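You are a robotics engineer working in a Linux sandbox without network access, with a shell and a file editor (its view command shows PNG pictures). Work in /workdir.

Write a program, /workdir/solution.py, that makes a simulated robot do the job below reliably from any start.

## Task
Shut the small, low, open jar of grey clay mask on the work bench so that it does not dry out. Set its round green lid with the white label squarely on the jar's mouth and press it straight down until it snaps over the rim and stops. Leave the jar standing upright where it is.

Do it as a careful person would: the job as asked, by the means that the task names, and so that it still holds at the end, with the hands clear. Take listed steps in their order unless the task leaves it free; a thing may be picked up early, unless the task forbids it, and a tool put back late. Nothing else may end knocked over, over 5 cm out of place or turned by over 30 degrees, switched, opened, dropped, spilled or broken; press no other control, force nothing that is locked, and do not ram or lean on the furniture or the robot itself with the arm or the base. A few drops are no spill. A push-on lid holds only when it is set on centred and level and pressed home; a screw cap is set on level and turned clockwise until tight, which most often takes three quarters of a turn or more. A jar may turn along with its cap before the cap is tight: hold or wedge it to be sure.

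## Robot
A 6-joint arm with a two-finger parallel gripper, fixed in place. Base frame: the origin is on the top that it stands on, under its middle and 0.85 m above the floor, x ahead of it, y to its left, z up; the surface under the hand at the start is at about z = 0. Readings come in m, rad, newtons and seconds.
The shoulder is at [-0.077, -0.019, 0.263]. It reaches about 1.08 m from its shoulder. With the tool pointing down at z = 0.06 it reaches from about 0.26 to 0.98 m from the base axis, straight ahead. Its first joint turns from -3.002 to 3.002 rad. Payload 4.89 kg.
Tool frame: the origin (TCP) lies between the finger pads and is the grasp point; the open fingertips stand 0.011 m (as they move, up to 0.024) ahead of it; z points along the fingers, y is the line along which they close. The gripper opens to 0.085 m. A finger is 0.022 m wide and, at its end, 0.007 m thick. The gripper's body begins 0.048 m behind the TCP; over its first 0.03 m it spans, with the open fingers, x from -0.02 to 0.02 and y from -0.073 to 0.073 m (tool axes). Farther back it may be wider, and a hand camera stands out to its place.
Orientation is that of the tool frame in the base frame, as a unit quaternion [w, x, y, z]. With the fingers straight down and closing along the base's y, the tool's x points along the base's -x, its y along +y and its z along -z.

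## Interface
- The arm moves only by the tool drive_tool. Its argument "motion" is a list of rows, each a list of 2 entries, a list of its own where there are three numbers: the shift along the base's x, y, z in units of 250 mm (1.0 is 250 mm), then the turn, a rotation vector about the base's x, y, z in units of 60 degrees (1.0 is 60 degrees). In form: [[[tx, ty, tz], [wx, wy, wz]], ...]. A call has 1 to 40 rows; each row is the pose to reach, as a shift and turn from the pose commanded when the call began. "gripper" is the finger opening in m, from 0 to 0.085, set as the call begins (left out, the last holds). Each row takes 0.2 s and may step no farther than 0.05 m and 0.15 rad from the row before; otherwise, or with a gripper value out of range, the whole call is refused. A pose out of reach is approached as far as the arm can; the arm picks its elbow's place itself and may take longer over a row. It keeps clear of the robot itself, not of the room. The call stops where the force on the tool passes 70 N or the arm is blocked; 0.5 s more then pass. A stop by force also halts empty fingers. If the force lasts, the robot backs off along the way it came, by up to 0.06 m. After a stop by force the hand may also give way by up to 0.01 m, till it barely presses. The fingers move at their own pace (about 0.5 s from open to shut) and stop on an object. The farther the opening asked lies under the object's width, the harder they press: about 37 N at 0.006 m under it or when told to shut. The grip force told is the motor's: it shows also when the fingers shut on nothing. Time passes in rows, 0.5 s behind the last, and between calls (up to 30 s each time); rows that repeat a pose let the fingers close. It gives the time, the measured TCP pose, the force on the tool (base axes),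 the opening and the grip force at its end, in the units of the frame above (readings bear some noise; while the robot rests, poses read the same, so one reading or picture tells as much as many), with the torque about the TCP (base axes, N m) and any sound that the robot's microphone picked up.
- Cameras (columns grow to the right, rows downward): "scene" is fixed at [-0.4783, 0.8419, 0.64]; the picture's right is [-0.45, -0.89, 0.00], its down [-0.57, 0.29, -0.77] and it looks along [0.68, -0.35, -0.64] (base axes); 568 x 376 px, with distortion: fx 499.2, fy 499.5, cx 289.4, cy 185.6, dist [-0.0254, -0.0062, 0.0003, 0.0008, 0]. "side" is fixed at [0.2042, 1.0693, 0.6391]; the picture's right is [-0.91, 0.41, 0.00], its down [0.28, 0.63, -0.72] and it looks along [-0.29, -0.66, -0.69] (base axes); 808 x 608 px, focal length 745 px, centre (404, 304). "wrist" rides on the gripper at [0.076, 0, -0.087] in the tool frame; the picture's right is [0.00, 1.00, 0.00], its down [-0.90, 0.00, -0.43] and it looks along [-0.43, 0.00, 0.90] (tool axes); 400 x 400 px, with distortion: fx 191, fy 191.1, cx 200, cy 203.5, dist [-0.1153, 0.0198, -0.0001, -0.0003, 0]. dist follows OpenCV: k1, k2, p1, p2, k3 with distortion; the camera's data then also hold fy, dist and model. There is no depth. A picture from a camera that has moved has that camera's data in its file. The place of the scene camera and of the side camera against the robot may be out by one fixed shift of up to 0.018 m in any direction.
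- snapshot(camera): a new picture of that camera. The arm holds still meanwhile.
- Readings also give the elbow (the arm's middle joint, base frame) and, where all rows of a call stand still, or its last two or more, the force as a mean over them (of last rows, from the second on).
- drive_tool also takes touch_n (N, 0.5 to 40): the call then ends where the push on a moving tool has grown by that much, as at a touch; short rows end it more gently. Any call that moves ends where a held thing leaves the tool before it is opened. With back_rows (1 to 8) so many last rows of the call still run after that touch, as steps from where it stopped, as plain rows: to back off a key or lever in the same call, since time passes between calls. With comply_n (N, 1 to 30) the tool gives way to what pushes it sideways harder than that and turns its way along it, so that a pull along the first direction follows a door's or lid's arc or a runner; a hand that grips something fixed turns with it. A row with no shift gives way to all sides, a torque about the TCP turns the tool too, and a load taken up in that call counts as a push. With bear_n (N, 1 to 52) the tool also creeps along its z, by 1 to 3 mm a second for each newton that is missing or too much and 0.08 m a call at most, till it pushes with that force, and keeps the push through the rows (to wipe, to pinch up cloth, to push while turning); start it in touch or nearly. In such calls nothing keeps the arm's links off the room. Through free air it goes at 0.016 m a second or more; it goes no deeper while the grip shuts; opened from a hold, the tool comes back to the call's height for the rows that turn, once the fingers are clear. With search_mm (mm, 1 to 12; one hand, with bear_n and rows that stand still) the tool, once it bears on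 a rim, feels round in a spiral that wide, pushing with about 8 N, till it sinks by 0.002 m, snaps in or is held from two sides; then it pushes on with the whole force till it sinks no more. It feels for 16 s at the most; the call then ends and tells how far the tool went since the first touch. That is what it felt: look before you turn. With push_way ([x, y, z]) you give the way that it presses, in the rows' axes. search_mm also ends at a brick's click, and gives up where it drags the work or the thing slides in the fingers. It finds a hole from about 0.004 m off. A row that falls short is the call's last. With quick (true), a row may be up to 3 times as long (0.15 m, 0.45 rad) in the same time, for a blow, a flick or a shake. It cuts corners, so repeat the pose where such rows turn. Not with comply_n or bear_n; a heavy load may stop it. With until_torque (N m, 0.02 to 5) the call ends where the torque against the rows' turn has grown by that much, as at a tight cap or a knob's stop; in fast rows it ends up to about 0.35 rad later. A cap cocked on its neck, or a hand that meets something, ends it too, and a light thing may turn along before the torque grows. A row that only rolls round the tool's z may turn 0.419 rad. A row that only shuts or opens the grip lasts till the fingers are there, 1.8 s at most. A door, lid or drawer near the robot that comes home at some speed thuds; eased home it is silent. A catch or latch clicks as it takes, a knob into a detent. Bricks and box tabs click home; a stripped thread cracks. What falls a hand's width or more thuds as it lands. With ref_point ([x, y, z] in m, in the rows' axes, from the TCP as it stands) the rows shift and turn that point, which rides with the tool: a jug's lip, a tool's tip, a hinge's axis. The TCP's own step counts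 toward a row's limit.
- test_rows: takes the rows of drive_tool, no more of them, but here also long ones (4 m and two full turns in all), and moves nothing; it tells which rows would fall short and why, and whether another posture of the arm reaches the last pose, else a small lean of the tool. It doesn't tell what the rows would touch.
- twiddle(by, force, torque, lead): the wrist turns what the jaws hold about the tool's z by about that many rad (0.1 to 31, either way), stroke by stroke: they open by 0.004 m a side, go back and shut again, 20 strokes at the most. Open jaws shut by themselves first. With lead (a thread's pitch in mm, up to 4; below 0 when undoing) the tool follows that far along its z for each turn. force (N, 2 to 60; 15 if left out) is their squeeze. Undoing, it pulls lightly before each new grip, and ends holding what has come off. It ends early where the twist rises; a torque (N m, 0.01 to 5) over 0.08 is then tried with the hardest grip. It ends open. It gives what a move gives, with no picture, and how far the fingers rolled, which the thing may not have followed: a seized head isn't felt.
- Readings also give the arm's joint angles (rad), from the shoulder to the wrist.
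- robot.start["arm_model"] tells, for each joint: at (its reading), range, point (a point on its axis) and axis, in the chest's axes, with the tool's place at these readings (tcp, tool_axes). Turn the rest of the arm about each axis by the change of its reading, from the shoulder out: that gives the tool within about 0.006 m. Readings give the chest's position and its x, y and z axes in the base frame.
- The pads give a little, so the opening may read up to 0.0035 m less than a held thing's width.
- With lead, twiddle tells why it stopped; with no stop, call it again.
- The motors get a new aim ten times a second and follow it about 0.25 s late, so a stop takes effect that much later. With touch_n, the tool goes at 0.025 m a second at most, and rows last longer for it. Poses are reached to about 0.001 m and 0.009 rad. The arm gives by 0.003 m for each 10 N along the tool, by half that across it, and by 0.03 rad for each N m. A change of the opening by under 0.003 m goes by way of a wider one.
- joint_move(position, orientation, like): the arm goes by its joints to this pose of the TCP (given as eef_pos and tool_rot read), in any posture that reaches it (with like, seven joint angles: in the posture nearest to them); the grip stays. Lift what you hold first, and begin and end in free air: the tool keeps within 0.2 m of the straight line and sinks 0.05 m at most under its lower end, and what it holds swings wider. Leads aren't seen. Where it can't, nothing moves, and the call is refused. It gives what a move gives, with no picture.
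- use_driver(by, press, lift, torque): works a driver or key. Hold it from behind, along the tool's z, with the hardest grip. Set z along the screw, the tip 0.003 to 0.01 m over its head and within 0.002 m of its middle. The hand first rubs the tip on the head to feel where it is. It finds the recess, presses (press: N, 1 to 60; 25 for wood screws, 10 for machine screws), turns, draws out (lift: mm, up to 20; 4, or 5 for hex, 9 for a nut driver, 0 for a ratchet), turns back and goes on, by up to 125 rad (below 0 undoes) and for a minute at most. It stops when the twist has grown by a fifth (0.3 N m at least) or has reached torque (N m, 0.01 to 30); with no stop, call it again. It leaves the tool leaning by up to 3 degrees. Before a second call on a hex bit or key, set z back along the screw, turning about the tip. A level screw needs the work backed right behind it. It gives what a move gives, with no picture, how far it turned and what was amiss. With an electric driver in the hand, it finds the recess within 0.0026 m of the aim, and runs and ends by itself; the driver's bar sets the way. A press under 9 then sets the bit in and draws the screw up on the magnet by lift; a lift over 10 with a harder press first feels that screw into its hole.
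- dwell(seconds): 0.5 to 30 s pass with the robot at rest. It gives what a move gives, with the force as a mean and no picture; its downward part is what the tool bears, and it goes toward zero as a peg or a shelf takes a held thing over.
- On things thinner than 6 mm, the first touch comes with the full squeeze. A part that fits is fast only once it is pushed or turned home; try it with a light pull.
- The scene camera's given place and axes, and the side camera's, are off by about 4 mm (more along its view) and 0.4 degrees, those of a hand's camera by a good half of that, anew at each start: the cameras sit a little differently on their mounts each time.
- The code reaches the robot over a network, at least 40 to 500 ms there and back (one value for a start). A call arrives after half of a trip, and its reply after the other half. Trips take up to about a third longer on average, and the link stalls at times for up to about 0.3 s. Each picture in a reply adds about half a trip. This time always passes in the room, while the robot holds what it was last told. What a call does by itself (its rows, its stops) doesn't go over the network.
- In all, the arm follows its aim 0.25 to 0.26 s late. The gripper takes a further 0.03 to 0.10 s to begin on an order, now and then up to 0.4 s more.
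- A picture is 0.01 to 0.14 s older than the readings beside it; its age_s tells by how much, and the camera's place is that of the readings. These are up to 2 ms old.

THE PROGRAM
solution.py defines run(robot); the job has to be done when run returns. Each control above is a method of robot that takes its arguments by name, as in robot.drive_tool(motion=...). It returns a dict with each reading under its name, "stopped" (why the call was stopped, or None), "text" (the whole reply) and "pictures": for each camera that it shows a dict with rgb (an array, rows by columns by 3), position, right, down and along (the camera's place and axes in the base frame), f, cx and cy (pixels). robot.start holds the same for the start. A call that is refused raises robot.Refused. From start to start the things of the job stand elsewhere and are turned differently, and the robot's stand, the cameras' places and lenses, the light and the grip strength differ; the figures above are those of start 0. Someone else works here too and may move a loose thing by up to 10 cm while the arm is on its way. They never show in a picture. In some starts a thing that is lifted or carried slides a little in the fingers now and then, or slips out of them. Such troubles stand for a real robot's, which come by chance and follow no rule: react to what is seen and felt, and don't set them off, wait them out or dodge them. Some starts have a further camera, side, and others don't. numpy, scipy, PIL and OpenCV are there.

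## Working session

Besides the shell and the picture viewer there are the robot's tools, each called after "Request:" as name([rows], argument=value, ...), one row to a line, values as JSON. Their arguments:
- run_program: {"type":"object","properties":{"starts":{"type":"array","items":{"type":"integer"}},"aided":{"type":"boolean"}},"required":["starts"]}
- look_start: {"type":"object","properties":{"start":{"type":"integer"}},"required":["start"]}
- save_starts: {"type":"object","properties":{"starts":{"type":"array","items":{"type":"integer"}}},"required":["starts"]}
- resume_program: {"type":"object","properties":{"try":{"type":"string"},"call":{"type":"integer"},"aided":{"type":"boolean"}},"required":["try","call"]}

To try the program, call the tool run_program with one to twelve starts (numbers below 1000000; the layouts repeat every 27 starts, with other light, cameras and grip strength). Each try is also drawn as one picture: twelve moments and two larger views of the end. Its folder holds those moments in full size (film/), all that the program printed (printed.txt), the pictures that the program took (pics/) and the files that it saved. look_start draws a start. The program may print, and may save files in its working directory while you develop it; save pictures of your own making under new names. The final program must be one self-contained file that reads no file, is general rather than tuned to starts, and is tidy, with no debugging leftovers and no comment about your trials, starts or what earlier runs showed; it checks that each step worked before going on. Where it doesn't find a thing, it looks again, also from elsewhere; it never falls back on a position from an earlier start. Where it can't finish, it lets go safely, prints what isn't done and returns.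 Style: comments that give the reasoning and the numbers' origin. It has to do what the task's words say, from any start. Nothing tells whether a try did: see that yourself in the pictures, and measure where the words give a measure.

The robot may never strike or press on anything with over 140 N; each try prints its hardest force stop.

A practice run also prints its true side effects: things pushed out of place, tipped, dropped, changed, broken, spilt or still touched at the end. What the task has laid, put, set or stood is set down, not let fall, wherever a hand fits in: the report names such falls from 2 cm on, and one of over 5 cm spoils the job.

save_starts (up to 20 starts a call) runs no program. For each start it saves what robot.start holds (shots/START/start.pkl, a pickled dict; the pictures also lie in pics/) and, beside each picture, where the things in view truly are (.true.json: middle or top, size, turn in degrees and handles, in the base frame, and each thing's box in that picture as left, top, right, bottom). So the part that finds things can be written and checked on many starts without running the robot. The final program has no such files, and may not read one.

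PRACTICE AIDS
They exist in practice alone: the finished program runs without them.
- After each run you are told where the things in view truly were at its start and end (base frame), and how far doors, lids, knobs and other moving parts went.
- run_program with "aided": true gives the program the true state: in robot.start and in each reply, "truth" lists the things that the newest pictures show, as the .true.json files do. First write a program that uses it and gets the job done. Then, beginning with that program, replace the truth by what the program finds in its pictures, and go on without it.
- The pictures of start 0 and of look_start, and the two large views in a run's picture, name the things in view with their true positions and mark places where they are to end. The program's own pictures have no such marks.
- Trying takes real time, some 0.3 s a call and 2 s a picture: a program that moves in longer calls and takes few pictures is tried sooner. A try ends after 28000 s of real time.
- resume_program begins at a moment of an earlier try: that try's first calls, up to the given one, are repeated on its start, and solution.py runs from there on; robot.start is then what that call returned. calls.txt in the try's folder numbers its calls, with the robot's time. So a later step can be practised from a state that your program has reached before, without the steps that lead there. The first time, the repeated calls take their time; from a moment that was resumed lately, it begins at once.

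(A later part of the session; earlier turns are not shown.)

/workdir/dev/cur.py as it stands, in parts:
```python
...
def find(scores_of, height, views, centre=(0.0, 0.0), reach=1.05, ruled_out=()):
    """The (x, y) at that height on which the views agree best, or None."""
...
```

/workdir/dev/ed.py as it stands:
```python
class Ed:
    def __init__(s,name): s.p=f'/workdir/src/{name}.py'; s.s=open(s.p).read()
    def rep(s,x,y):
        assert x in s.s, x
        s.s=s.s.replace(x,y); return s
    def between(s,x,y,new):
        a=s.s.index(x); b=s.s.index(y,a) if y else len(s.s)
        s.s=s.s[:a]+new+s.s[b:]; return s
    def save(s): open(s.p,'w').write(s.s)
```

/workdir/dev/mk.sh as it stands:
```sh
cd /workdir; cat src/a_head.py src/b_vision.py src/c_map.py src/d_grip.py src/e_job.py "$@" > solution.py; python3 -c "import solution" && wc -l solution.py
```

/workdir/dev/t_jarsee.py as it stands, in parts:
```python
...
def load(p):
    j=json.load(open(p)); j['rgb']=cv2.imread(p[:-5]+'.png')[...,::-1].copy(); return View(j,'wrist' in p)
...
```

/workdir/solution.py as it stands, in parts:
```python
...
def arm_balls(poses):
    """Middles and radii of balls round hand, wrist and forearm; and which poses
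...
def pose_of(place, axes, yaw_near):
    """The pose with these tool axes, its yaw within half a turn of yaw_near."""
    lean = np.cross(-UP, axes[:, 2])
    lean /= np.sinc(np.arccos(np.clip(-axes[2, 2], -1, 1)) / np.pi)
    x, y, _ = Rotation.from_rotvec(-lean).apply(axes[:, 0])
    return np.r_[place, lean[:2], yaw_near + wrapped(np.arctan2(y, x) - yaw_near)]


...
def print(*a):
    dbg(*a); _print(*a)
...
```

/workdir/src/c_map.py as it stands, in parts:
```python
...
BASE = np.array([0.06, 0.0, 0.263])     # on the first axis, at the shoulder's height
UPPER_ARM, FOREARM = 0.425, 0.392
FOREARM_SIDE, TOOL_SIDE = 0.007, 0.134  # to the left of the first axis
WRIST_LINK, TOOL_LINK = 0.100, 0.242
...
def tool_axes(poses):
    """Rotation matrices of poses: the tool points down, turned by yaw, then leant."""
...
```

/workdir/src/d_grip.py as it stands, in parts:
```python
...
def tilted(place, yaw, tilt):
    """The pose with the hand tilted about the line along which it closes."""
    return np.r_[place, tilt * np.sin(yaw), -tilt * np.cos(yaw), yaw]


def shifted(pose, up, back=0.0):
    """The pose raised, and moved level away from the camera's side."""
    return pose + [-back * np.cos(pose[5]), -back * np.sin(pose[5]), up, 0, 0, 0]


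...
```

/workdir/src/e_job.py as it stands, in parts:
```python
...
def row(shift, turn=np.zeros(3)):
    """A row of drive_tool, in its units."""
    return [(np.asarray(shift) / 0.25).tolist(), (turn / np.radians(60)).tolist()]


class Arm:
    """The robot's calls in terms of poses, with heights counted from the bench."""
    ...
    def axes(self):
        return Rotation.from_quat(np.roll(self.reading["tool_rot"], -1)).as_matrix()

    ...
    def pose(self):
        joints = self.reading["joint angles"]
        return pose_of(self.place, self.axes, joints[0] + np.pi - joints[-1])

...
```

```bash
cd /workdir; cut -c1-220 runs/041_start8108/dbg.txt | tail -80
```

```text
 46 Trouble: the lid has slipped out of the fingers.
 49   see [1.190e+01 8.187e+02 1.000e-01] [ 0.2 -0. ]
 49   tilt 0.0 [0.012 0.819 0.016 0.    0.    1.771]
 49   leg [0.01 0.82 0.12 0.   0.   1.77] 0.055
 51   see [ 11.4 819.1   0.9] [ 0.6 -0.4]
 53   see [1.18e+01 8.19e+02 8.00e-01] [ 0.4 -0.8]
 55   see [1.210e+01 8.184e+02 2.000e-01] [0.2 0.5]
 59   grip 0.0713 30.2
 60   bench 0.0005 lid z 0.0004 0.0713
 60   held [-0.9 -0.3 15.6] [-0.2  0.6]
 61   leg [ 0.06  0.64  0.08 -0.    0.01  1.7 ] 0.043
 62   leg [ 0.09  0.52  0.11 -0.02 -0.    1.66] 0.035
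 63   leg [ 0.12  0.41  0.11  0.01 -0.01  1.61] 0.034
 64   leg [0.13 0.4  0.09 0.   0.   1.57] 0.024
 68 DROP 0.035 [(array([-0.038,  0.109,  0.005]), 180)]
 68 Trouble: dropped.
 74   leg [0.09 0.57 0.15 0.   0.   1.66] 0.022
 77   leg [0.1  0.52 0.15 0.52 0.04 1.66] 0.057
 80   leg [ 0.06  0.57  0.15  0.06 -0.34  3.31] 0.061
 83   disc 3 [0.0904 0.5728 0.0044] [ 0.14 -0.06  0.99] [1.01 1.68 2.17]
 83   leg [-0.09  0.74  0.38  0.03 -0.2   3.29] 0.107
112   mount [ 0.  -0.4  0. ]
116   leg [ 0.24  0.67  0.32  0.21 -0.37  2.68] 0.046
117   leg [ 0.31  0.69  0.3   0.3  -0.51  2.44] 0.033
118   leg [ 0.39  0.72  0.24  0.37 -0.54  2.02] 0.033
119   leg [ 0.44  0.79  0.17  0.28 -0.46  1.73] 0.034
120   leg [ 0.46  0.84  0.12  0.37 -0.28  1.38] 0.032
121   leg [ 0.47  0.81  0.11  0.5  -0.16  1.25] 0.023
124   leg [ 0.46  0.83  0.11  0.17 -0.3   3.65] 0.023
127   leg [ 0.42  0.7   0.15  0.06 -0.44  4.27] 0.032
128   leg [ 0.42  0.61  0.17  0.13 -0.42  4.36] 0.033
129   leg [ 0.39  0.52  0.2   0.2  -0.36  4.47] 0.034
130   leg [ 0.33  0.44  0.23  0.22 -0.29  4.49] 0.032
131   leg [ 0.21  0.42  0.22  0.1  -0.15  4.06] 0.034
132   leg [0.08 0.57 0.15 0.   0.   3.17] 0.033
135   leg [ 0.03  0.58  0.15 -0.06 -0.52  6.17] 0.07
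139   leg [ 0.05  0.56  0.15  0.16 -0.31  3.62] 0.071
143   disc 3 [0.0916 0.5735 0.0019] [0.1  0.05 0.99] [0.53 0.86 1.27]
143   odd [0.092 0.574 0.   ] 4.96 [ 60. 120.]
143   leg [ 0.09  0.58  0.11 -1.02 -0.25  4.96] 0.031
147   odd-step ['close_on', 'nudge'] [0.089 0.583 0.038] 0.0851 0.0 [0.0, -0.2, 0.1] [(array([0.09 , 0.573, 0.005]), 180)]
150   odd-step ['close_on', 'nudge'] [0.089 0.582 0.017] 0.0851 0.0 [0.8, -0.8, 1.2] [(array([0.09 , 0.573, 0.005]), 180)]
152   odd-step ['close_on', 'grip'] [0.089 0.582 0.018] 0.0703 34.2 [-0.3, 0.7, -0.4] [(array([0.092, 0.573, 0.005]), 180)]
152   grip 0.0703 34.2
152   held [-6.5 -0.3 14. ] [-5.6 -2.6]
154   odd-step ['move', 'follow'] [0.089 0.582 0.108] 0.0703 34.3 [0.6, 0.0, -0.9] [(array([0.091, 0.572, 0.095]), 180)]
154   leg [ 0.02  0.84  0.11  0.76 -0.19  4.46] 0.028
156    # 156 None stopped in row 6: the held thing left the tool; the commanded pose is now the measured one
156 Trouble: the lid has slipped out of the fingers.
162   leg [-0.02  0.88  0.15  0.05 -0.52  6.39] 0.061
165   leg [ 0.01  0.87  0.15  0.18 -0.3   3.69] 0.118
169   disc 2 [0.0447 0.9162 0.0022] [0.07 0.07 1.  ] [0.43 0.82 1.3 ]
169   odd [0.045 0.916 0.   ] 6.53 [ 60. 120.]
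169   leg [ 0.04  0.91  0.11  0.25 -1.02  6.53] 0.105
174 Trouble: the arm fell short of a pose.
180   leg [-0.02  0.9   0.15  0.13 -0.51  6.53] 0.109
183   leg [ 0.01  0.9   0.15  0.08 -0.34  3.38] 0.123
187   disc 2 [0.0445 0.9154 0.0029] [0.09 0.06 0.99] [0.47 1.06 1.51]
187   odd [0.045 0.915 0.   ] 6.53 [ 60. 120.]
187   leg [ 0.04  0.91  0.11  0.26 -1.02  6.53] 0.105
192 Trouble: the arm fell short of a pose.
198   leg [-0.02  0.9   0.15  0.13 -0.51  6.53] 0.11
201   leg [ 0.01  0.9   0.15  0.08 -0.34  3.38] 0.123
205   disc 2 [0.0446 0.9152 0.0026] [0.09 0.05 1.  ] [0.51 1.03 1.39]
205   odd [0.045 0.915 0.   ] 6.53 [ 60. 120.]
205   leg [ 0.04  0.91  0.11  0.26 -1.02  6.53] 0.105
210 Trouble: the arm fell short of a pose.
216   leg [-0.02  0.9   0.15  0.13 -0.51  6.53] 0.111
219   leg [ 0.01  0.9   0.15  0.08 -0.34  3.38] 0.122
223   disc 2 [0.0445 0.9153 0.003 ] [0.09 0.08 0.99] [0.5  1.11 1.78]
223   odd [0.044 0.915 0.   ] 6.53 [ 60. 120.]
223   leg [ 0.04  0.91  0.11  0.26 -1.02  6.53] 0.105
228 Trouble: the arm fell short of a pose.
234   leg [-0.02  0.9   0.15  0.13 -0.51  6.53] 0.109
237   leg [ 0.01  0.9   0.15  0.08 -0.34  3.38] 0.123
241   disc 2 [0.0447 0.9153 0.0023] [0.08 0.05 1.  ] [0.59 1.09 1.53]
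241   odd [0.045 0.915 0.   ] 6.53 [ 60. 120.]
241   leg [ 0.04  0.91  0.11  0.25 -1.02  6.53] 0.105
246 Trouble: the arm fell short of a pose.
248 Not done: the lid is not pressed home on the jar.
```

View /workdir/runs/041_start8108/film.png

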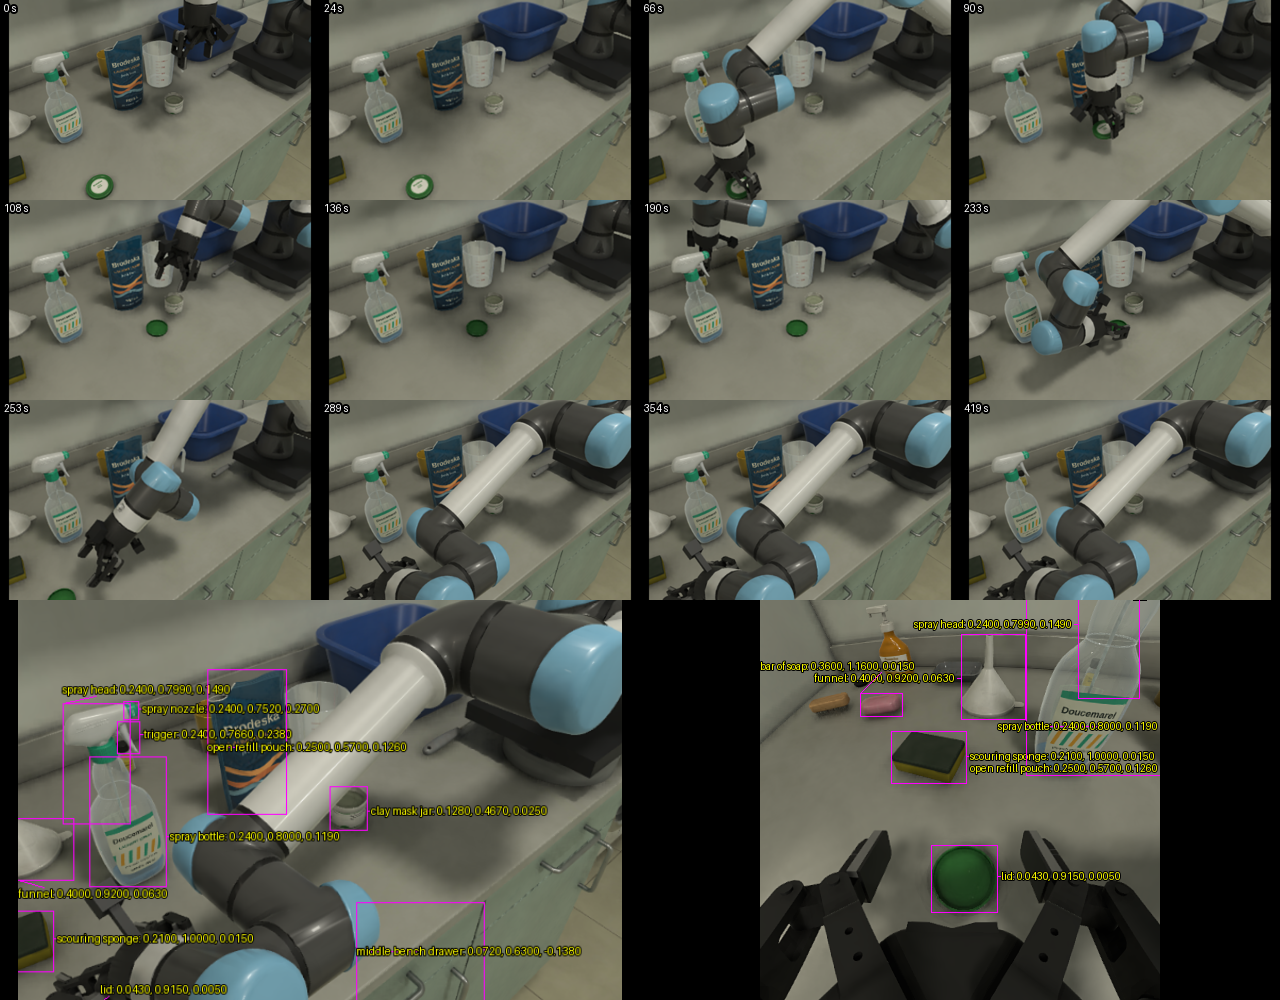

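```bash
cd /workdir; cat > /tmp/w.py <<'E'
import sys,pickle,numpy as np
sys.path.insert(0,'/workdir')
import solution as S
from scipy.spatial.transform import Rotation
np.set_printoptions(precision=3,suppress=True,linewidth=170)
d='runs/041_start8108'
L=pickle.load(open(d+'/log.pkl','rb'))
for i in range(170,178):
    r=L[i]
    if 'eef_pos' not in r: continue
    ax=Rotation.from_quat(np.roll(r['tool_rot'],-1)).as_matrix()
    j=r['joint angles']
    p=S.pose_of(np.array(r['eef_pos']),ax,j[0]+np.pi-j[-1])
    b,rad,ok=S.arm_balls(p[None])
    print(i,r['stack'][-3:],p,j,ok,'lowest link ball',b[0,S.LOW_BALLS:,2].min().round(3),b[0,33],b[0,38],np.array(r['args']['motion'][-1]).round(3).tolist())
    print('   ',[l for l in r['text'].split('\n') if not l.startswith(('time','eef','tool_r','contact','wrist_t','opening','finger','joint','elbow','chest','truth'))])
print(L[0]['arm_model'])
E
python3 /tmp/w.py; grep -n "def fit_disc" -A48 src/b_vision.py
```

```text
170 ['follow', '_drive2', 'drive'] [ 0.022  0.893  0.13   0.22  -0.66   5.106] [1.63, 1.155, 0.0, 0.78, 2.149, 2.236, -0.408] [ True] lowest link ball 0.207 [-0.093  0.748  0.295] [0.038 0.755 0.295] [[0.054, 0.085, -0.093], [-0.593, -0.542, 1.17]]
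    []
171 ['follow', '_drive2', 'drive'] [ 0.035  0.912  0.109  0.247 -0.998  6.442] [1.676, 1.37, 0.0, 0.553, 2.147, 2.585, -1.747] [ True] lowest link ball 0.132 [-0.13   0.768  0.212] [0.001 0.782 0.212] [[0.054, 0.086, -0.09], [-0.974, -0.564, 0.862]]
    ["out of reach, approached as far as the arm can: row 20 (row 20: the arm would meet the robot's body; short by 0.001 m and 0.07 rad)"]
172 ['follow', '_drive2', 'drive'] [ 0.035  0.912  0.109  0.247 -0.998  6.442] [1.676, 1.37, 0.0, 0.553, 2.147, 2.583, -1.747] [ True] lowest link ball 0.132 [-0.13   0.768  0.212] [0.001 0.782 0.212] [[0.003, 0.006, -0.005], [-0.063, -0.035, 0.044]]
    ["out of reach, approached as far as the arm can: row 2 (row 2: the arm would meet the robot's body; short by 0.002 m and 0.07 rad)"]
173 ['follow', '_drive2', 'drive'] [ 0.035  0.912  0.108  0.247 -0.998  6.442] [1.676, 1.372, 0.0, 0.553, 2.149, 2.585, -1.747] [ True] lowest link ball 0.131 [-0.13   0.768  0.211] [0.    0.782 0.211] [[0.003, 0.006, -0.286], [-0.063, -0.035, 0.044]]
    ["out of reach, approached as far as the arm can: row 2 (row 2: the arm would meet the robot's body; short by 0.012 m and 0.017 rad)"]
174 ['follow', '_drive2', 'drive'] [ 0.035  0.912  0.108  0.247 -0.998  6.442] [1.676, 1.372, 0.0, 0.553, 2.149, 2.583, -1.747] [ True] lowest link ball 0.131 [-0.13   0.768  0.211] [0.    0.782 0.211] [[0.003, 0.007, -0.281], [-0.063, -0.035, 0.044]]
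    ["out of reach, approached as far as the arm can: row 1 (row 1: the arm would meet the robot's body; short by 0.003 m and 0.0 rad)"]
175 ['grip', '_drive2', 'drive'] [ 0.035  0.912  0.108  0.247 -0.998  6.442] [1.676, 1.372, 0.0, 0.553, 2.149, 2.583, -1.747] [ True] lowest link ball 0.131 [-0.13   0.768  0.211] [0.    0.782 0.211] [[0.0, 0.0, 0.0], [0.0, 0.0, 0.0]]
    ['mean force: [-0.06, 0.04, -0.04]']
176 ['follow', '_drive2', 'drive'] [ 0.035  0.912  0.108  0.247 -0.998  6.442] [1.676, 1.372, 0.0, 0.553, 2.149, 2.583, -1.747] [ True] lowest link ball 0.131 [-0.13   0.768  0.211] [0.    0.782 0.211] [[0.0, 0.0, 0.0], [-0.0, 0.0, 0.0]]
    ['mean force: [0.03, -0.08, -0.15]']
{'at': [1.38422, 0.0843, 0.0, 1.96699, 2.05111, 1.57062, 1.38422], 'range': [[-2.96706, 2.96706], [-1.65806, 1.95477], [0.0, 0.0], [0.03491, 2.86234], [-1.15192, 4.76475], [-2.96706, 2.96706], [-3.05433, 3.05433]], 'point': [[0.06, 0.0, 0.0], [-0.0756, 0.0256, 0.0], [-0.0756, 0.0256, 0.0], [0.0598, 0.0365, 0.4235], [0.1243, 0.3781, 0.2424], [-0.0005, 0.4016, 0.2424], [0.018, 0.4999, 0.1424]], 'axis': [[0.0, 0.0, 1.0], [-0.9826, 0.1856, 0.0], [0.0, 0.0, 0.0], [-0.9826, 0.1856, 0.0], [0.9826, -0.1856, 0.0], [-0.1856, -0.9826, 0.0001], [-0.0002, 0.0, -1.0]], 'slides': [False, False, False, False, False, False, False], 'tcp': [0.018, 0.4999, 0.0003], 'tool_axes': [[-1.0, 0.0002, 0.0002], [0.0002, 1.0, 0.0], [-0.0002, 0.0, -1.0]]}
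231:def fit_disc(views, guess):
232-    """The middle and the label's normal of a lid that lies any way, from its outline
233-    in views from different places; None if the green patch has not the lid's shape."""
234-    planes = [touching_planes(view, guess) for view in views]
235-    if sum(len(some) > 0 for some in planes) < 2:
236-        return None
237-    offsets = np.concatenate([some @ view.position for some, view in zip(planes, views)])
238-    planes = np.concatenate(planes)
239-
240-    def misses(lid):
241-        length = np.linalg.norm(lid[3:])
242-        cosine = np.minimum(abs(planes @ lid[3:]) / length, 1)
243-        extent = LID_RADIUS * np.sqrt(1 - cosine ** 2) + LID_HEIGHT / 2 * cosine
244-        return np.append(planes @ lid[:3] + extent - offsets, 0.01 * (length - 1))
245-
246-    # An outline fits a lean to either side, so start from leans all round.
247-    fit = min((least_squares(misses, [*guess, *normal], loss="soft_l1", f_scale=0.0005,
248-                             x_scale=[0.001] * 3 + [0.03] * 3)
249-               for normal in spokes(0.7 * UP, UP, np.array([0.3, 1.0]), 6).reshape(-1, 3)),
250-              key=lambda fit: fit.cost)
251-    middle, normal = fit.x[:3], fit.x[3:] / np.linalg.norm(fit.x[3:])
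252-    dbg("  disc", len(views), middle.round(4), normal.round(2), (np.percentile(abs(fit.fun), [50, 75, 90]) * 1000).round(2))
253-    if np.percentile(abs(fit.fun), 75) > 0.0015:
254-        return None
255-    # The face that is seen most squarely tells the side: the inside is all green.
256-    view = max(views, key=lambda view: abs((view.position - middle) @ normal))
257-    normal *= np.sign((view.position - middle) @ normal)
258-    inside = greenness(view.colours(spokes(middle, normal, np.array([0.004, 0.008]), 12))).mean()
259-    return middle, normal if inside < 0.6 else -normal
260-
261-
262-def fit_rim(view, guess, reach):
263-    """The (x, y) of the jar's rim, which shows as a thin bright ring, or None if
264-    there is none within reach of the guess."""
265-    radii = JAR_RADIUS + np.arange(-0.004, 0.004, 0.0002)
266-
267-    def ridges(centres, count):
268-        points = spokes(np.zeros(3), UP, radii, count) + np.c_[
269-            centres, np.full(len(centres), JAR_HEIGHT)][:, None, None]
270-        colours = view.colours(points.reshape(len(centres), -1, 3), cv2.INTER_CUBIC)
271-        bright = np.log(colours.mean(-1) + 10).reshape(points.shape[:-1])
272-        ridge = -ndimage.gaussian_filter1d(bright, 3, order=2, mode="nearest")
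273-        return points[..., 14:-14, :2], ridge[..., 14:-14]
274-
275-    # Capping the ridge's strength makes a whole faint ring beat a short glint.
276-    steps = np.arange(-reach, reach + 0.0005, 0.001)
277-    centres = guess + np.stack(np.meshgrid(steps, steps), -1)
278-    scores = [np.minimum(ridges(line, 36)[1].max(-1), 0.004).sum(1) for line in centres]
279-    centre = centres.reshape(-1, 2)[np.argmax(scores)]
```

```bash
cd /workdir; python3 - <<'E'
import pickle,glob,numpy as np,sys
sys.path.insert(0,'/workdir')
out=[];bad=[]
for f in sorted(glob.glob('runs/*/log.pkl')):
    L=pickle.load(open(f,'rb'))
    J=[(r['joint angles'][1],r['joint angles'][0],i) for i,r in enumerate(L) if 'joint angles' in r]
    out.append((max(J),f[5:-8]))
    for i,r in enumerate(L):
        if r.get('call')=='drive_tool' and 'out of reach' in r['text']:
            bad.append((f[5:-8],i,r['joint angles'],[l for l in r['text'].split('\n') if 'out of reach' in l][0][48:]))
for o in sorted(out)[-15:]: print(o)
seen=set()
for b in bad:
    if b[0] not in seen: print(b); seen.add(b[0])
E
grep -h "disc" runs/*/dbg.txt | awk '{$1="";print}' | sort -t'[' -k4 | cut -c1-110 | tail -70
```

```text
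((1.302, 1.045, 61), '040_start8101')
((1.307, 1.196, 50), '036_start8110')
((1.311, 1.278, 48), '033_start7003')
((1.312, 1.602, 63), '038_start8101')
((1.319, 1.183, 49), '021_start2007')
((1.319, 1.604, 54), '040_start8112')
((1.328, 1.173, 60), '040_start8109')
((1.33, 1.606, 42), '010_start28')
((1.375, 1.702, 72), '041_start8111')
((1.379, 1.677, 228), '041_start8108')
((1.436, 1.075, 63), '014_start1008')
((1.454, 1.655, 72), '019_start22')
((1.454, 1.691, 72), '018_start22')
((1.482, 1.475, 70), '041_start8104')
((1.511, 1.695, 71), '041_start8100')
('009_start10', 2, [0.639, -0.356, 0.0, 2.094, 1.772, 1.593, 0.632], "row 8 (row 8: the arm would meet the robot's body; short by 0.031 m and 0.017 rad)")
('014_start1007', 1, [0.803, -0.3, 0.0, 2.124, 1.826, 1.571, 0.803], "row 3 (row 3: the arm would meet the robot's body; short by 0.012 m and 0.0 rad)")
('041_start8108', 171, [1.676, 1.37, 0.0, 0.553, 2.147, 2.585, -1.747], "row 20 (row 20: the arm would meet the robot's body; short by 0.001 m and 0.07 rad)")
 disc 3 [0.0366 0.5414 0.0315] [-0.22 0.76 0.6 ] [0.24 0.38 0.54]
 disc 2 [0.1058 0.635 0.0297] [-0.8 0.21 0.56] [0.26 0.46 0.72]
 disc 3 [-0.0034 0.6471 0.0052] [0.04 0.04 1. ] [0.35 0.9 1.39]
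 disc 3 [0.0789 0.5804 0.0038] [ 0.05 -0.01 1. ] [0.39 0.81 1.26]
 disc 3 [0.0212 0.5544 0.004 ] [ 0.07 -0.04 1. ] [0.39 0.85 2.01]
 disc 3 [0.0048 0.7233 0.0049] [0.09 0.05 0.99] [0.39 1.08 1.62]
 disc 2 [0.4526 0.5658 0.005 ] [ 0.09 -0.05 0.99] [0.4 0.74 0.88]
 disc 3 [0.0223 0.5526 0.0042] [ 0.09 -0.04 1. ] [0.4 0.84 2.34]
 disc 3 [0.0307 0.7982 0.0036] [0.05 0.03 1. ] [0.41 0.81 0.95]
 disc 2 [0.0447 0.9162 0.0022] [0.07 0.07 1. ] [0.43 0.82 1.3 ]
 disc 3 [ 0.659 -0.0021 0.0037] [ 0.1 -0.05 0.99] [0.43 1.39 1.94]
 disc 3 [0.0678 0.6038 0.0043] [ 0.06 -0.06 1. ] [0.46 0.82 1.88]
 disc 3 [0.0892 0.5756 0.0059] [0.07 0. 1. ] [0.47 0.87 1.05]
 disc 2 [0.0445 0.9154 0.0029] [0.09 0.06 0.99] [0.47 1.06 1.51]
 disc 3 [0.1243 0.5077 0.0304] [-0.08 0.84 0.54] [0.49 0.92 1.55]
 disc 3 [0.0412 0.5408 0.032 ] [-0.21 0.79 0.58] [0.49 1.1 1.97]
 disc 3 [0.013 0.6994 0.0044] [0.08 0.06 0.99] [0.49 1.19 1.81]
 disc 2 [0.0445 0.9153 0.003 ] [0.09 0.08 0.99] [0.5 1.11 1.78]
 disc 2 [0.0446 0.9152 0.0026] [0.09 0.05 1. ] [0.51 1.03 1.39]
 disc 3 [-0.0021 0.5913 0.0333] [-0.12 -0.89 -0.45] [0.52 1.1 1.98]
 disc 3 [0.0916 0.5735 0.0019] [0.1 0.05 0.99] [0.53 0.86 1.27]
 disc 3 [0.116 0.5022 0.032 ] [-0.36 0.85 0.4 ] [0.53 0.94 1.35]
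 disc 2 [0.0447 0.9153 0.0023] [0.08 0.05 1. ] [0.59 1.09 1.53]
 disc 3 [0.0146 0.7596 0.0028] [0.05 0.08 1. ] [0.65 0.95 1.56]
 disc 3 [0.0876 0.5827 0.0069] [ 0.1 -0. 1. ] [0.72 1.1 1.23]
 disc 3 [0.0904 0.5728 0.0044] [ 0.14 -0.06 0.99] [1.01 1.68 2.17]
```

```bash
cd /workdir; python3 - <<'E'
import pickle,glob,numpy as np,sys
sys.path.insert(0,'/workdir')
for d,i in (('041_start8100',71),('041_start8104',70),('041_start8111',72),('019_start22',72),('014_start1008',63),('041_start8108',228)):
    r=pickle.load(open(f'runs/{d}/log.pkl','rb'))[i]; print(d,r['joint angles'],r['eef_pos'],r['elbow'],r.get('stack',[''])[-4:])
rows=[]
for f in sorted(glob.glob('runs/*/log.pkl')):
    L=pickle.load(open(f,'rb'))
    J=[(r['joint angles'][5],r['joint angles'],f[5:-8],i) for i,r in enumerate(L) if 'joint angles' in r]
    rows.append(max(J)); rows.append(min(J))
rows.sort()
for r in rows[:5]+rows[-8:]: print(r)
E
```

```text
041_start8100 [1.695, 1.511, 0.0, 0.271, 1.021, 2.379, -0.651] [0.0065, 0.7633, 0.0152] [0.0025, 0.4189, 0.2853] ['feel_down', 'nudge', '_drive2', 'drive']
041_start8104 [1.475, 1.482, 0.0, 0.293, 0.721, 1.607, -0.026] [-0.0022, 0.6555, 0.0152] [0.0927, 0.4254, 0.3028] ['feel_down', 'nudge', '_drive2', 'drive']
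041_start8111 [1.702, 1.375, 0.0, 0.625, 1.517, 2.539, -1.005] [0.0214, 0.8002, 0.015] [-0.002, 0.4096, 0.3445] ['feel_down', 'nudge', '_drive2', 'drive']
019_start22 [1.655, 1.454, 0.0, 0.37, 0.915, 2.187, -0.422] [0.0063, 0.7053, 0.0152] [0.0204, 0.4204, 0.3151] ['feel_down', 'nudge', '_drive2', 'drive']
014_start1008 [1.075, 1.436, 0.0, 0.351, 1.84, 1.225, 1.731] [0.305, 0.9086, 0.0139] [0.2526, 0.3727, 0.3213] ['pick_up', 'feel_down', 'nudge', 'drive']
041_start8108 [1.677, 1.379, 0.0, 0.539, 2.128, 2.587, -1.735] [0.0349, 0.9127, 0.1076] [0.0102, 0.416, 0.3444] ['move', 'follow', '_drive2', 'drive']
(1.051, [1.086, 0.318, 0.0, 2.124, 2.416, 1.051, 1.518], '017_start1003', 81)
(1.061, [1.054, 0.236, 0.0, 2.314, 2.686, 1.061, 1.841], '018_start16', 61)
(1.061, [1.054, 0.237, 0.0, 2.313, 2.683, 1.061, 1.841], '019_start16', 61)
(1.068, [0.99, 0.209, 0.0, 2.347, 2.688, 1.068, 1.829], '017_start1004', 62)
(1.08, [0.78, 0.096, 0.0, 2.52, 2.794, 1.08, 1.929], '017_start1007', 114)
(2.532, [1.616, 0.845, 0.0, 1.421, 1.74, 2.532, -0.958], '038_start8102', 71)
(2.534, [1.59, 0.079, 0.0, 1.576, 1.705, 2.534, 1.513], '006_start9', 24)
(2.536, [1.587, -0.178, 0.0, 1.822, 1.689, 2.536, 1.513], '006_start17', 28)
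(2.536, [1.628, -0.068, 0.0, 1.885, 1.747, 2.536, 1.663], '004_start5', 9)
(2.538, [1.588, 0.084, 0.0, 1.574, 1.7, 2.538, 1.518], '006_start1', 24)
(2.538, [1.595, 0.347, 0.0, 1.25, 1.637, 2.538, 1.527], '006_start4', 20)
(2.539, [1.702, 1.375, 0.0, 0.625, 1.517, 2.539, -1.005], '041_start8111', 72)
(2.587, [1.677, 1.379, 0.0, 0.539, 2.128, 2.587, -1.735], '041_start8108', 228)
```

```bash
cd /workdir; cat > dev/probe.py <<'E'
def run(robot):
    arm = Arm(robot)
    print(arm.pose.round(3), robot.start['joint angles'])
    def test(name, pose):
        turn = Rotation.from_matrix(tool_axes(pose) @ arm.axes.T).as_rotvec()
        t = robot.test_rows(motion=[row(pose[:3] - arm.place, turn)])
        balls, _, ok = arm_balls(pose[None])
        third = pose[:3] - TOOL_LINK * tool_axes(pose)[:, 2]
        x, y, _ = third - BASE
        h = np.arctan2(y, x) - np.arcsin(TOOL_SIDE / np.hypot(x, y))
        left = np.array([-np.sin(h), np.cos(h), 0])
        print(name, 'side %.3f' % np.arcsin(-tool_axes(pose)[:, 2] @ left), bool(ok[0]), 'SHORT ' + t[t.find('would fall short'):][:150].replace('\n', ' ') if 'would fall short' in t else 'ok')
    test('down', shifted(arm.pose, -0.09))
    for place in ([0.045, 0.915, 0.02], [0.02, 0.82, 0.02], [0.05, 0.65, 0.02], [0.05, 0.5, 0.02]):
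        for yaw in (5.6, 5.9, 6.2, 6.5, 6.8, 7.1):
            for tilt in (55, 60):
                test(f'{place[1]} {yaw} {tilt}', tilted(place, yaw, np.radians(tilt)))
def dbg(*a): pass
E
sh dev/mk.sh dev/probe.py
```

```text
1474 solution.py
```

Request:
resume_program(try="041_start8108", call=172, aided=true)

```text
start 8108: the program crashed; ended at 284 s after 1 calls; force stops 0; side effects: none; picture: runs/042_start8108/film.png
truly, at the start (base frame, m): clay mask jar middle [0.128, 0.467, 0.025], turned 40.0 degrees; open refill pouch middle [0.25, 0.57, 0.126], turned 82.0 degrees; spray nozzle middle [0.24, 0.752, 0.27], turned to 90.0 degrees (shut 0.0, open 90.0); trigger middle [0.24, 0.766, 0.238], turned to -0.0 degrees (shut 0.0, open 19.0); measuring jug middle [0.29, 0.38, 0.073], turned -120.0 degrees; spray head middle [0.24, 0.799, 0.149], turned -90.0 degrees; lid middle [0.02, 0.82, 0.005], turned -90.0 degrees; spray bottle middle [0.24, 0.8, 0.119], turned -90.0 degrees; middle bench drawer middle [0.072, 0.63, -0.138], slid to 0.0 (shut 0.0, open 0.34)
truly, at the end (base frame, m): clay mask jar middle [0.128, 0.467, 0.025], turned 40.0 degrees; lid middle [0.043, 0.915, 0.005], turned 110.0 degrees; scouring sponge middle [0.21, 1.0, 0.015]; spray bottle middle [0.24, 0.8, 0.119], turned -90.0 degrees; spray head middle [0.24, 0.799, 0.149], turned -90.0 degrees; trigger middle [0.24, 0.766, 0.238], turned to -0.0 degrees (shut 0.0, open 19.0); spray nozzle middle [0.24, 0.752, 0.27], turned to 90.0 degrees (shut 0.0, open 90.0); left bench drawer middle [0.072, 1.157, -0.138], slid to 0.0 (shut 0.0, open 0.34); funnel middle [0.4, 0.92, 0.063], turned -90.0 degrees; middle bench drawer middle [0.072, 0.63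, -0.138], slid to 0.0 (shut 0.0, open 0.34); open refill pouch middle [0.25, 0.57, 0.126], turned 82.0 degrees; bar of soap middle [0.36, 1.16, 0.015], turned -75.0 degrees
truly, parts that move: spray nozzle turns from 0 (shut) to 90 (open) degrees: 90 at the start, 90 to 90 on the way, 90 at the end; trigger turns from 0 (shut) to 19 (open) degrees: -0 at the start, -0 to -0 on the way, -0 at the end; middle bench drawer slides from 0 (shut) to 340 (open) mm: 0 at the start, 0 to 0 on the way, 0 at the end; left bench drawer slides from 0 (shut) to 340 (open) mm: 0 at the start, 0 to 0 on the way, 0 at the end; right bench drawer slides from 0 (shut) to 340 (open) mm: 0 at the start, 0 to 0 on the way, 0 at the end; soap dispenser pump slides from 0 (shut) to 13 (open) mm: -0 at the start, -0 to -0 on the way, -0 at the end
[ 0.035  0.912  0.109  0.247 -0.998  6.442] [1.676, 1.37, 0.0, 0.553, 2.147, 2.583, -1.747]
Traceback (most recent call last):
  File "solution.py", line 1469, in run
    test('down', shifted(arm.pose, -0.09))
    ~~~~^^^^^^^^^^^^^^^^^^^^^^^^^^^^^^^^^^
  File "solution.py", line 1468, in test
    print(name, 'side %.3f' % np.arcsin(-tool_axes(pose)[:, 2] @ left), bool(ok[0]), 'SHORT ' + t[t.find('would fall short'):][:150].replace('\n', ' ') if 'would fall short' in t else 'ok')
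                                                                                                  ^^^^^^
AttributeError: 'dict' object has no attribute 'find'
```

```bash
cd /workdir; sed -i "s/'SHORT ' + t\[t.find('would fall short'):\]\[:150\].replace('\\\\n', ' ')/'SHORT ' + str(t['would fall short'])[:110]/" dev/probe.py; grep -n SHORT dev/probe.py; sh dev/mk.sh dev/probe.py
```

```text
12:        print(name, 'side %.3f' % np.arcsin(-tool_axes(pose)[:, 2] @ left), bool(ok[0]), 'SHORT ' + str(t['would fall short'])[:110] if 'would fall short' in t else 'ok')
1474 solution.py
```

Request:
resume_program(try="041_start8108", call=172, aided=true)

```text
start 8108: the program ran to its end; ended at 288 s after 49 calls; force stops 0; side effects: none; picture: runs/043_start8108/film.png
truly, at the start (base frame, m): clay mask jar middle [0.128, 0.467, 0.025], turned 40.0 degrees; open refill pouch middle [0.25, 0.57, 0.126], turned 82.0 degrees; spray nozzle middle [0.24, 0.752, 0.27], turned to 90.0 degrees (shut 0.0, open 90.0); trigger middle [0.24, 0.766, 0.238], turned to -0.0 degrees (shut 0.0, open 19.0); measuring jug middle [0.29, 0.38, 0.073], turned -120.0 degrees; spray head middle [0.24, 0.799, 0.149], turned -90.0 degrees; lid middle [0.02, 0.82, 0.005], turned -90.0 degrees; spray bottle middle [0.24, 0.8, 0.119], turned -90.0 degrees; middle bench drawer middle [0.072, 0.63, -0.138], slid to 0.0 (shut 0.0, open 0.34)
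truly, at the end (base frame, m): clay mask jar middle [0.128, 0.467, 0.025], turned 40.0 degrees; lid middle [0.043, 0.915, 0.005], turned 110.0 degrees; scouring sponge middle [0.21, 1.0, 0.015]; spray bottle middle [0.24, 0.8, 0.119], turned -90.0 degrees; spray head middle [0.24, 0.799, 0.149], turned -90.0 degrees; trigger middle [0.24, 0.766, 0.238], turned to -0.0 degrees (shut 0.0, open 19.0); spray nozzle middle [0.24, 0.752, 0.27], turned to 90.0 degrees (shut 0.0, open 90.0); left bench drawer middle [0.072, 1.157, -0.138], slid to 0.0 (shut 0.0, open 0.34); funnel middle [0.4, 0.92, 0.063], turned -90.0 degrees; middle bench drawer middle [0.072, 0.63, -0.138], slid to 0.0 (shut 0.0, open 0.34); open refill pouch middle [0.25, 0.57, 0.126], turned 82.0 degrees; bar of soap middle [0.36, 1.16, 0.015], turned -75.0 degrees
truly, parts that move: spray nozzle turns from 0 (shut) to 90 (open) degrees: 90 at the start, 90 to 90 on the way, 90 at the end; trigger turns from 0 (shut) to 19 (open) degrees: -0 at the start, -0 to -0 on the way, -0 at the end; middle bench drawer slides from 0 (shut) to 340 (open) mm: 0 at the start, 0 to 0 on the way, 0 at the end; left bench drawer slides from 0 (shut) to 340 (open) mm: 0 at the start, 0 to 0 on the way, 0 at the end
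28 m and 0.07 rad; no clear posture reaches the
0.82 6.8 55 side 0.850 True SHORT row 1 (row 1: the arm would meet the robot's body; short by 0.128 m and 0.332 rad; another posture of the arm 
0.82 6.8 60 side 0.926 True SHORT row 1 (row 1: the arm would meet the robot's body; short by 0.129 m and 0.314 rad; another posture of the arm 
0.82 7.1 55 side 0.639 True SHORT row 1 (row 1: the arm would meet the robot's body; short by 0.129 m and 0.628 rad; another posture of the arm 
0.82 7.1 60 side 0.691 True SHORT row 1 (row 1: the arm would meet the robot's body; short by 0.129 m and 0.611 rad; another posture of the arm 
0.65 5.6 55 side 0.662 True ok
0.65 5.6 60 side 0.700 True ok
0.65 5.9 55 side 0.821 True ok
0.65 5.9 60 side 0.877 True ok
0.65 6.2 55 side 0.934 True ok
0.65 6.2 60 side 1.011 True ok
0.65 6.5 55 side 0.952 True ok
0.65 6.5 60 side 1.041 True SHORT row 1 (row 1: the arm would meet the robot's body; short by 0.275 m and 0.087 rad; no clear posture reaches th
0.65 6.8 55 side 0.840 True SHORT row 1 (row 1: the arm would meet the robot's body; short by 0.276 m and 0.332 rad; another posture of the arm 
0.65 6.8 60 side 0.917 True SHORT row 1 (row 1: the arm would meet the robot's body; short by 0.278 m and 0.332 rad; another posture of the arm 
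0.65 7.1 55 side 0.612 True SHORT row 1 (row 1: the arm would meet the robot's body; short by 0.278 m and 0.628 rad; another posture of the arm 
0.65 7.1 60 side 0.665 True SHORT row 1 (row 1: the arm would meet the robot's body; short by 0.278 m and 0.628 rad; another posture of the arm 
0.5 5.6 55 side 0.656 True ok
0.5 5.6 60 side 0.691 True ok
0.5 5.9 55 side 0.810 True ok
0.5 5.9 60 side 0.862 True ok
0.5 6.2 55 side 0.926 True ok
0.5 6.2 60 side 0.999 True ok
0.5 6.5 55 side 0.957 True ok
0.5 6.5 60 side 1.045 True SHORT row 1 (row 1: the arm would meet the robot's body; short by 0.419 m and 0.07 rad; no clear posture reaches the
0.5 6.8 55 side 0.855 True SHORT row 1 (row 1: the arm would meet the robot's body; short by 0.421 m and 0.332 rad; another posture of the arm 
0.5 6.8 60 side 0.937 True SHORT row 1 (row 1: the arm would meet the robot's body; short by 0.421 m and 0.332 rad; another posture of the arm 
0.5 7.1 55 side 0.619 True SHORT row 1 (row 1: the arm would meet the robot's body; short by 0.421 m and 0.628 rad; another posture of the arm 
0.5 7.1 60 side 0.678 True SHORT row 1 (row 1: the arm would meet the robot's body; short by 0.422 m and 0.628 rad; another posture of the arm
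```

```bash
cd /workdir; python3 - <<'E'
import sys; sys.path.insert(0,'dev')
from ed import Ed
e=Ed('c_map')
e.rep('''    # An upper arm that leans back by 0.28 meets the robot's body.
    reached = ((far < UPPER_ARM + FOREARM - 0.006) & (span > 0.28) & (rise < np.pi / 2 + 0.25)
               & (abs(last) < 2.9))
''','''    # The robot meets itself where its upper arm leans back by 0.28, or its hand sideways by 1.01.
    reached = ((far < UPPER_ARM + FOREARM - 0.006) & (span > 0.28) & (rise < np.pi / 2 + 0.25)
               & (abs(last) < 2.9) & (abs((axes[:, :, 2] * left).sum(1)) < np.sin(0.98)))
''')
e.save()
e=Ed('b_vision')
e.rep("75) > 0.0015:","75) > 0.002:")
e.save()
e=Ed('e_job')
e.rep('''        return "would fall short" not in self.robot.test_rows(motion=[row(place - self.place)])
''','''        verdict = self.robot.test_rows(motion=[row(place - self.place)])
        return "would fall short" not in verdict["text"]
''')
e.save()
E
grep -h -A3 "would fall" runs/043_start8108/printed.txt | head -3; python3 - <<'E'
import pickle,glob
for f in sorted(glob.glob('/workdir/runs/04*/log.pkl'))[:3]+sorted(glob.glob('/workdir/runs/03*/log.pkl')):
    for r in pickle.load(open(f,'rb')):
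        if r.get('call')=='test_rows' and 'would fall short' in r: print(repr(r['text'][:300])); raise SystemExit
        if r.get('call')=='test_rows': ok=r['text']
print(repr(ok))
E
sh dev/mk.sh dev/footer.py dev/drop.py
```

```text
'every row is in reach'
1525 solution.py
```

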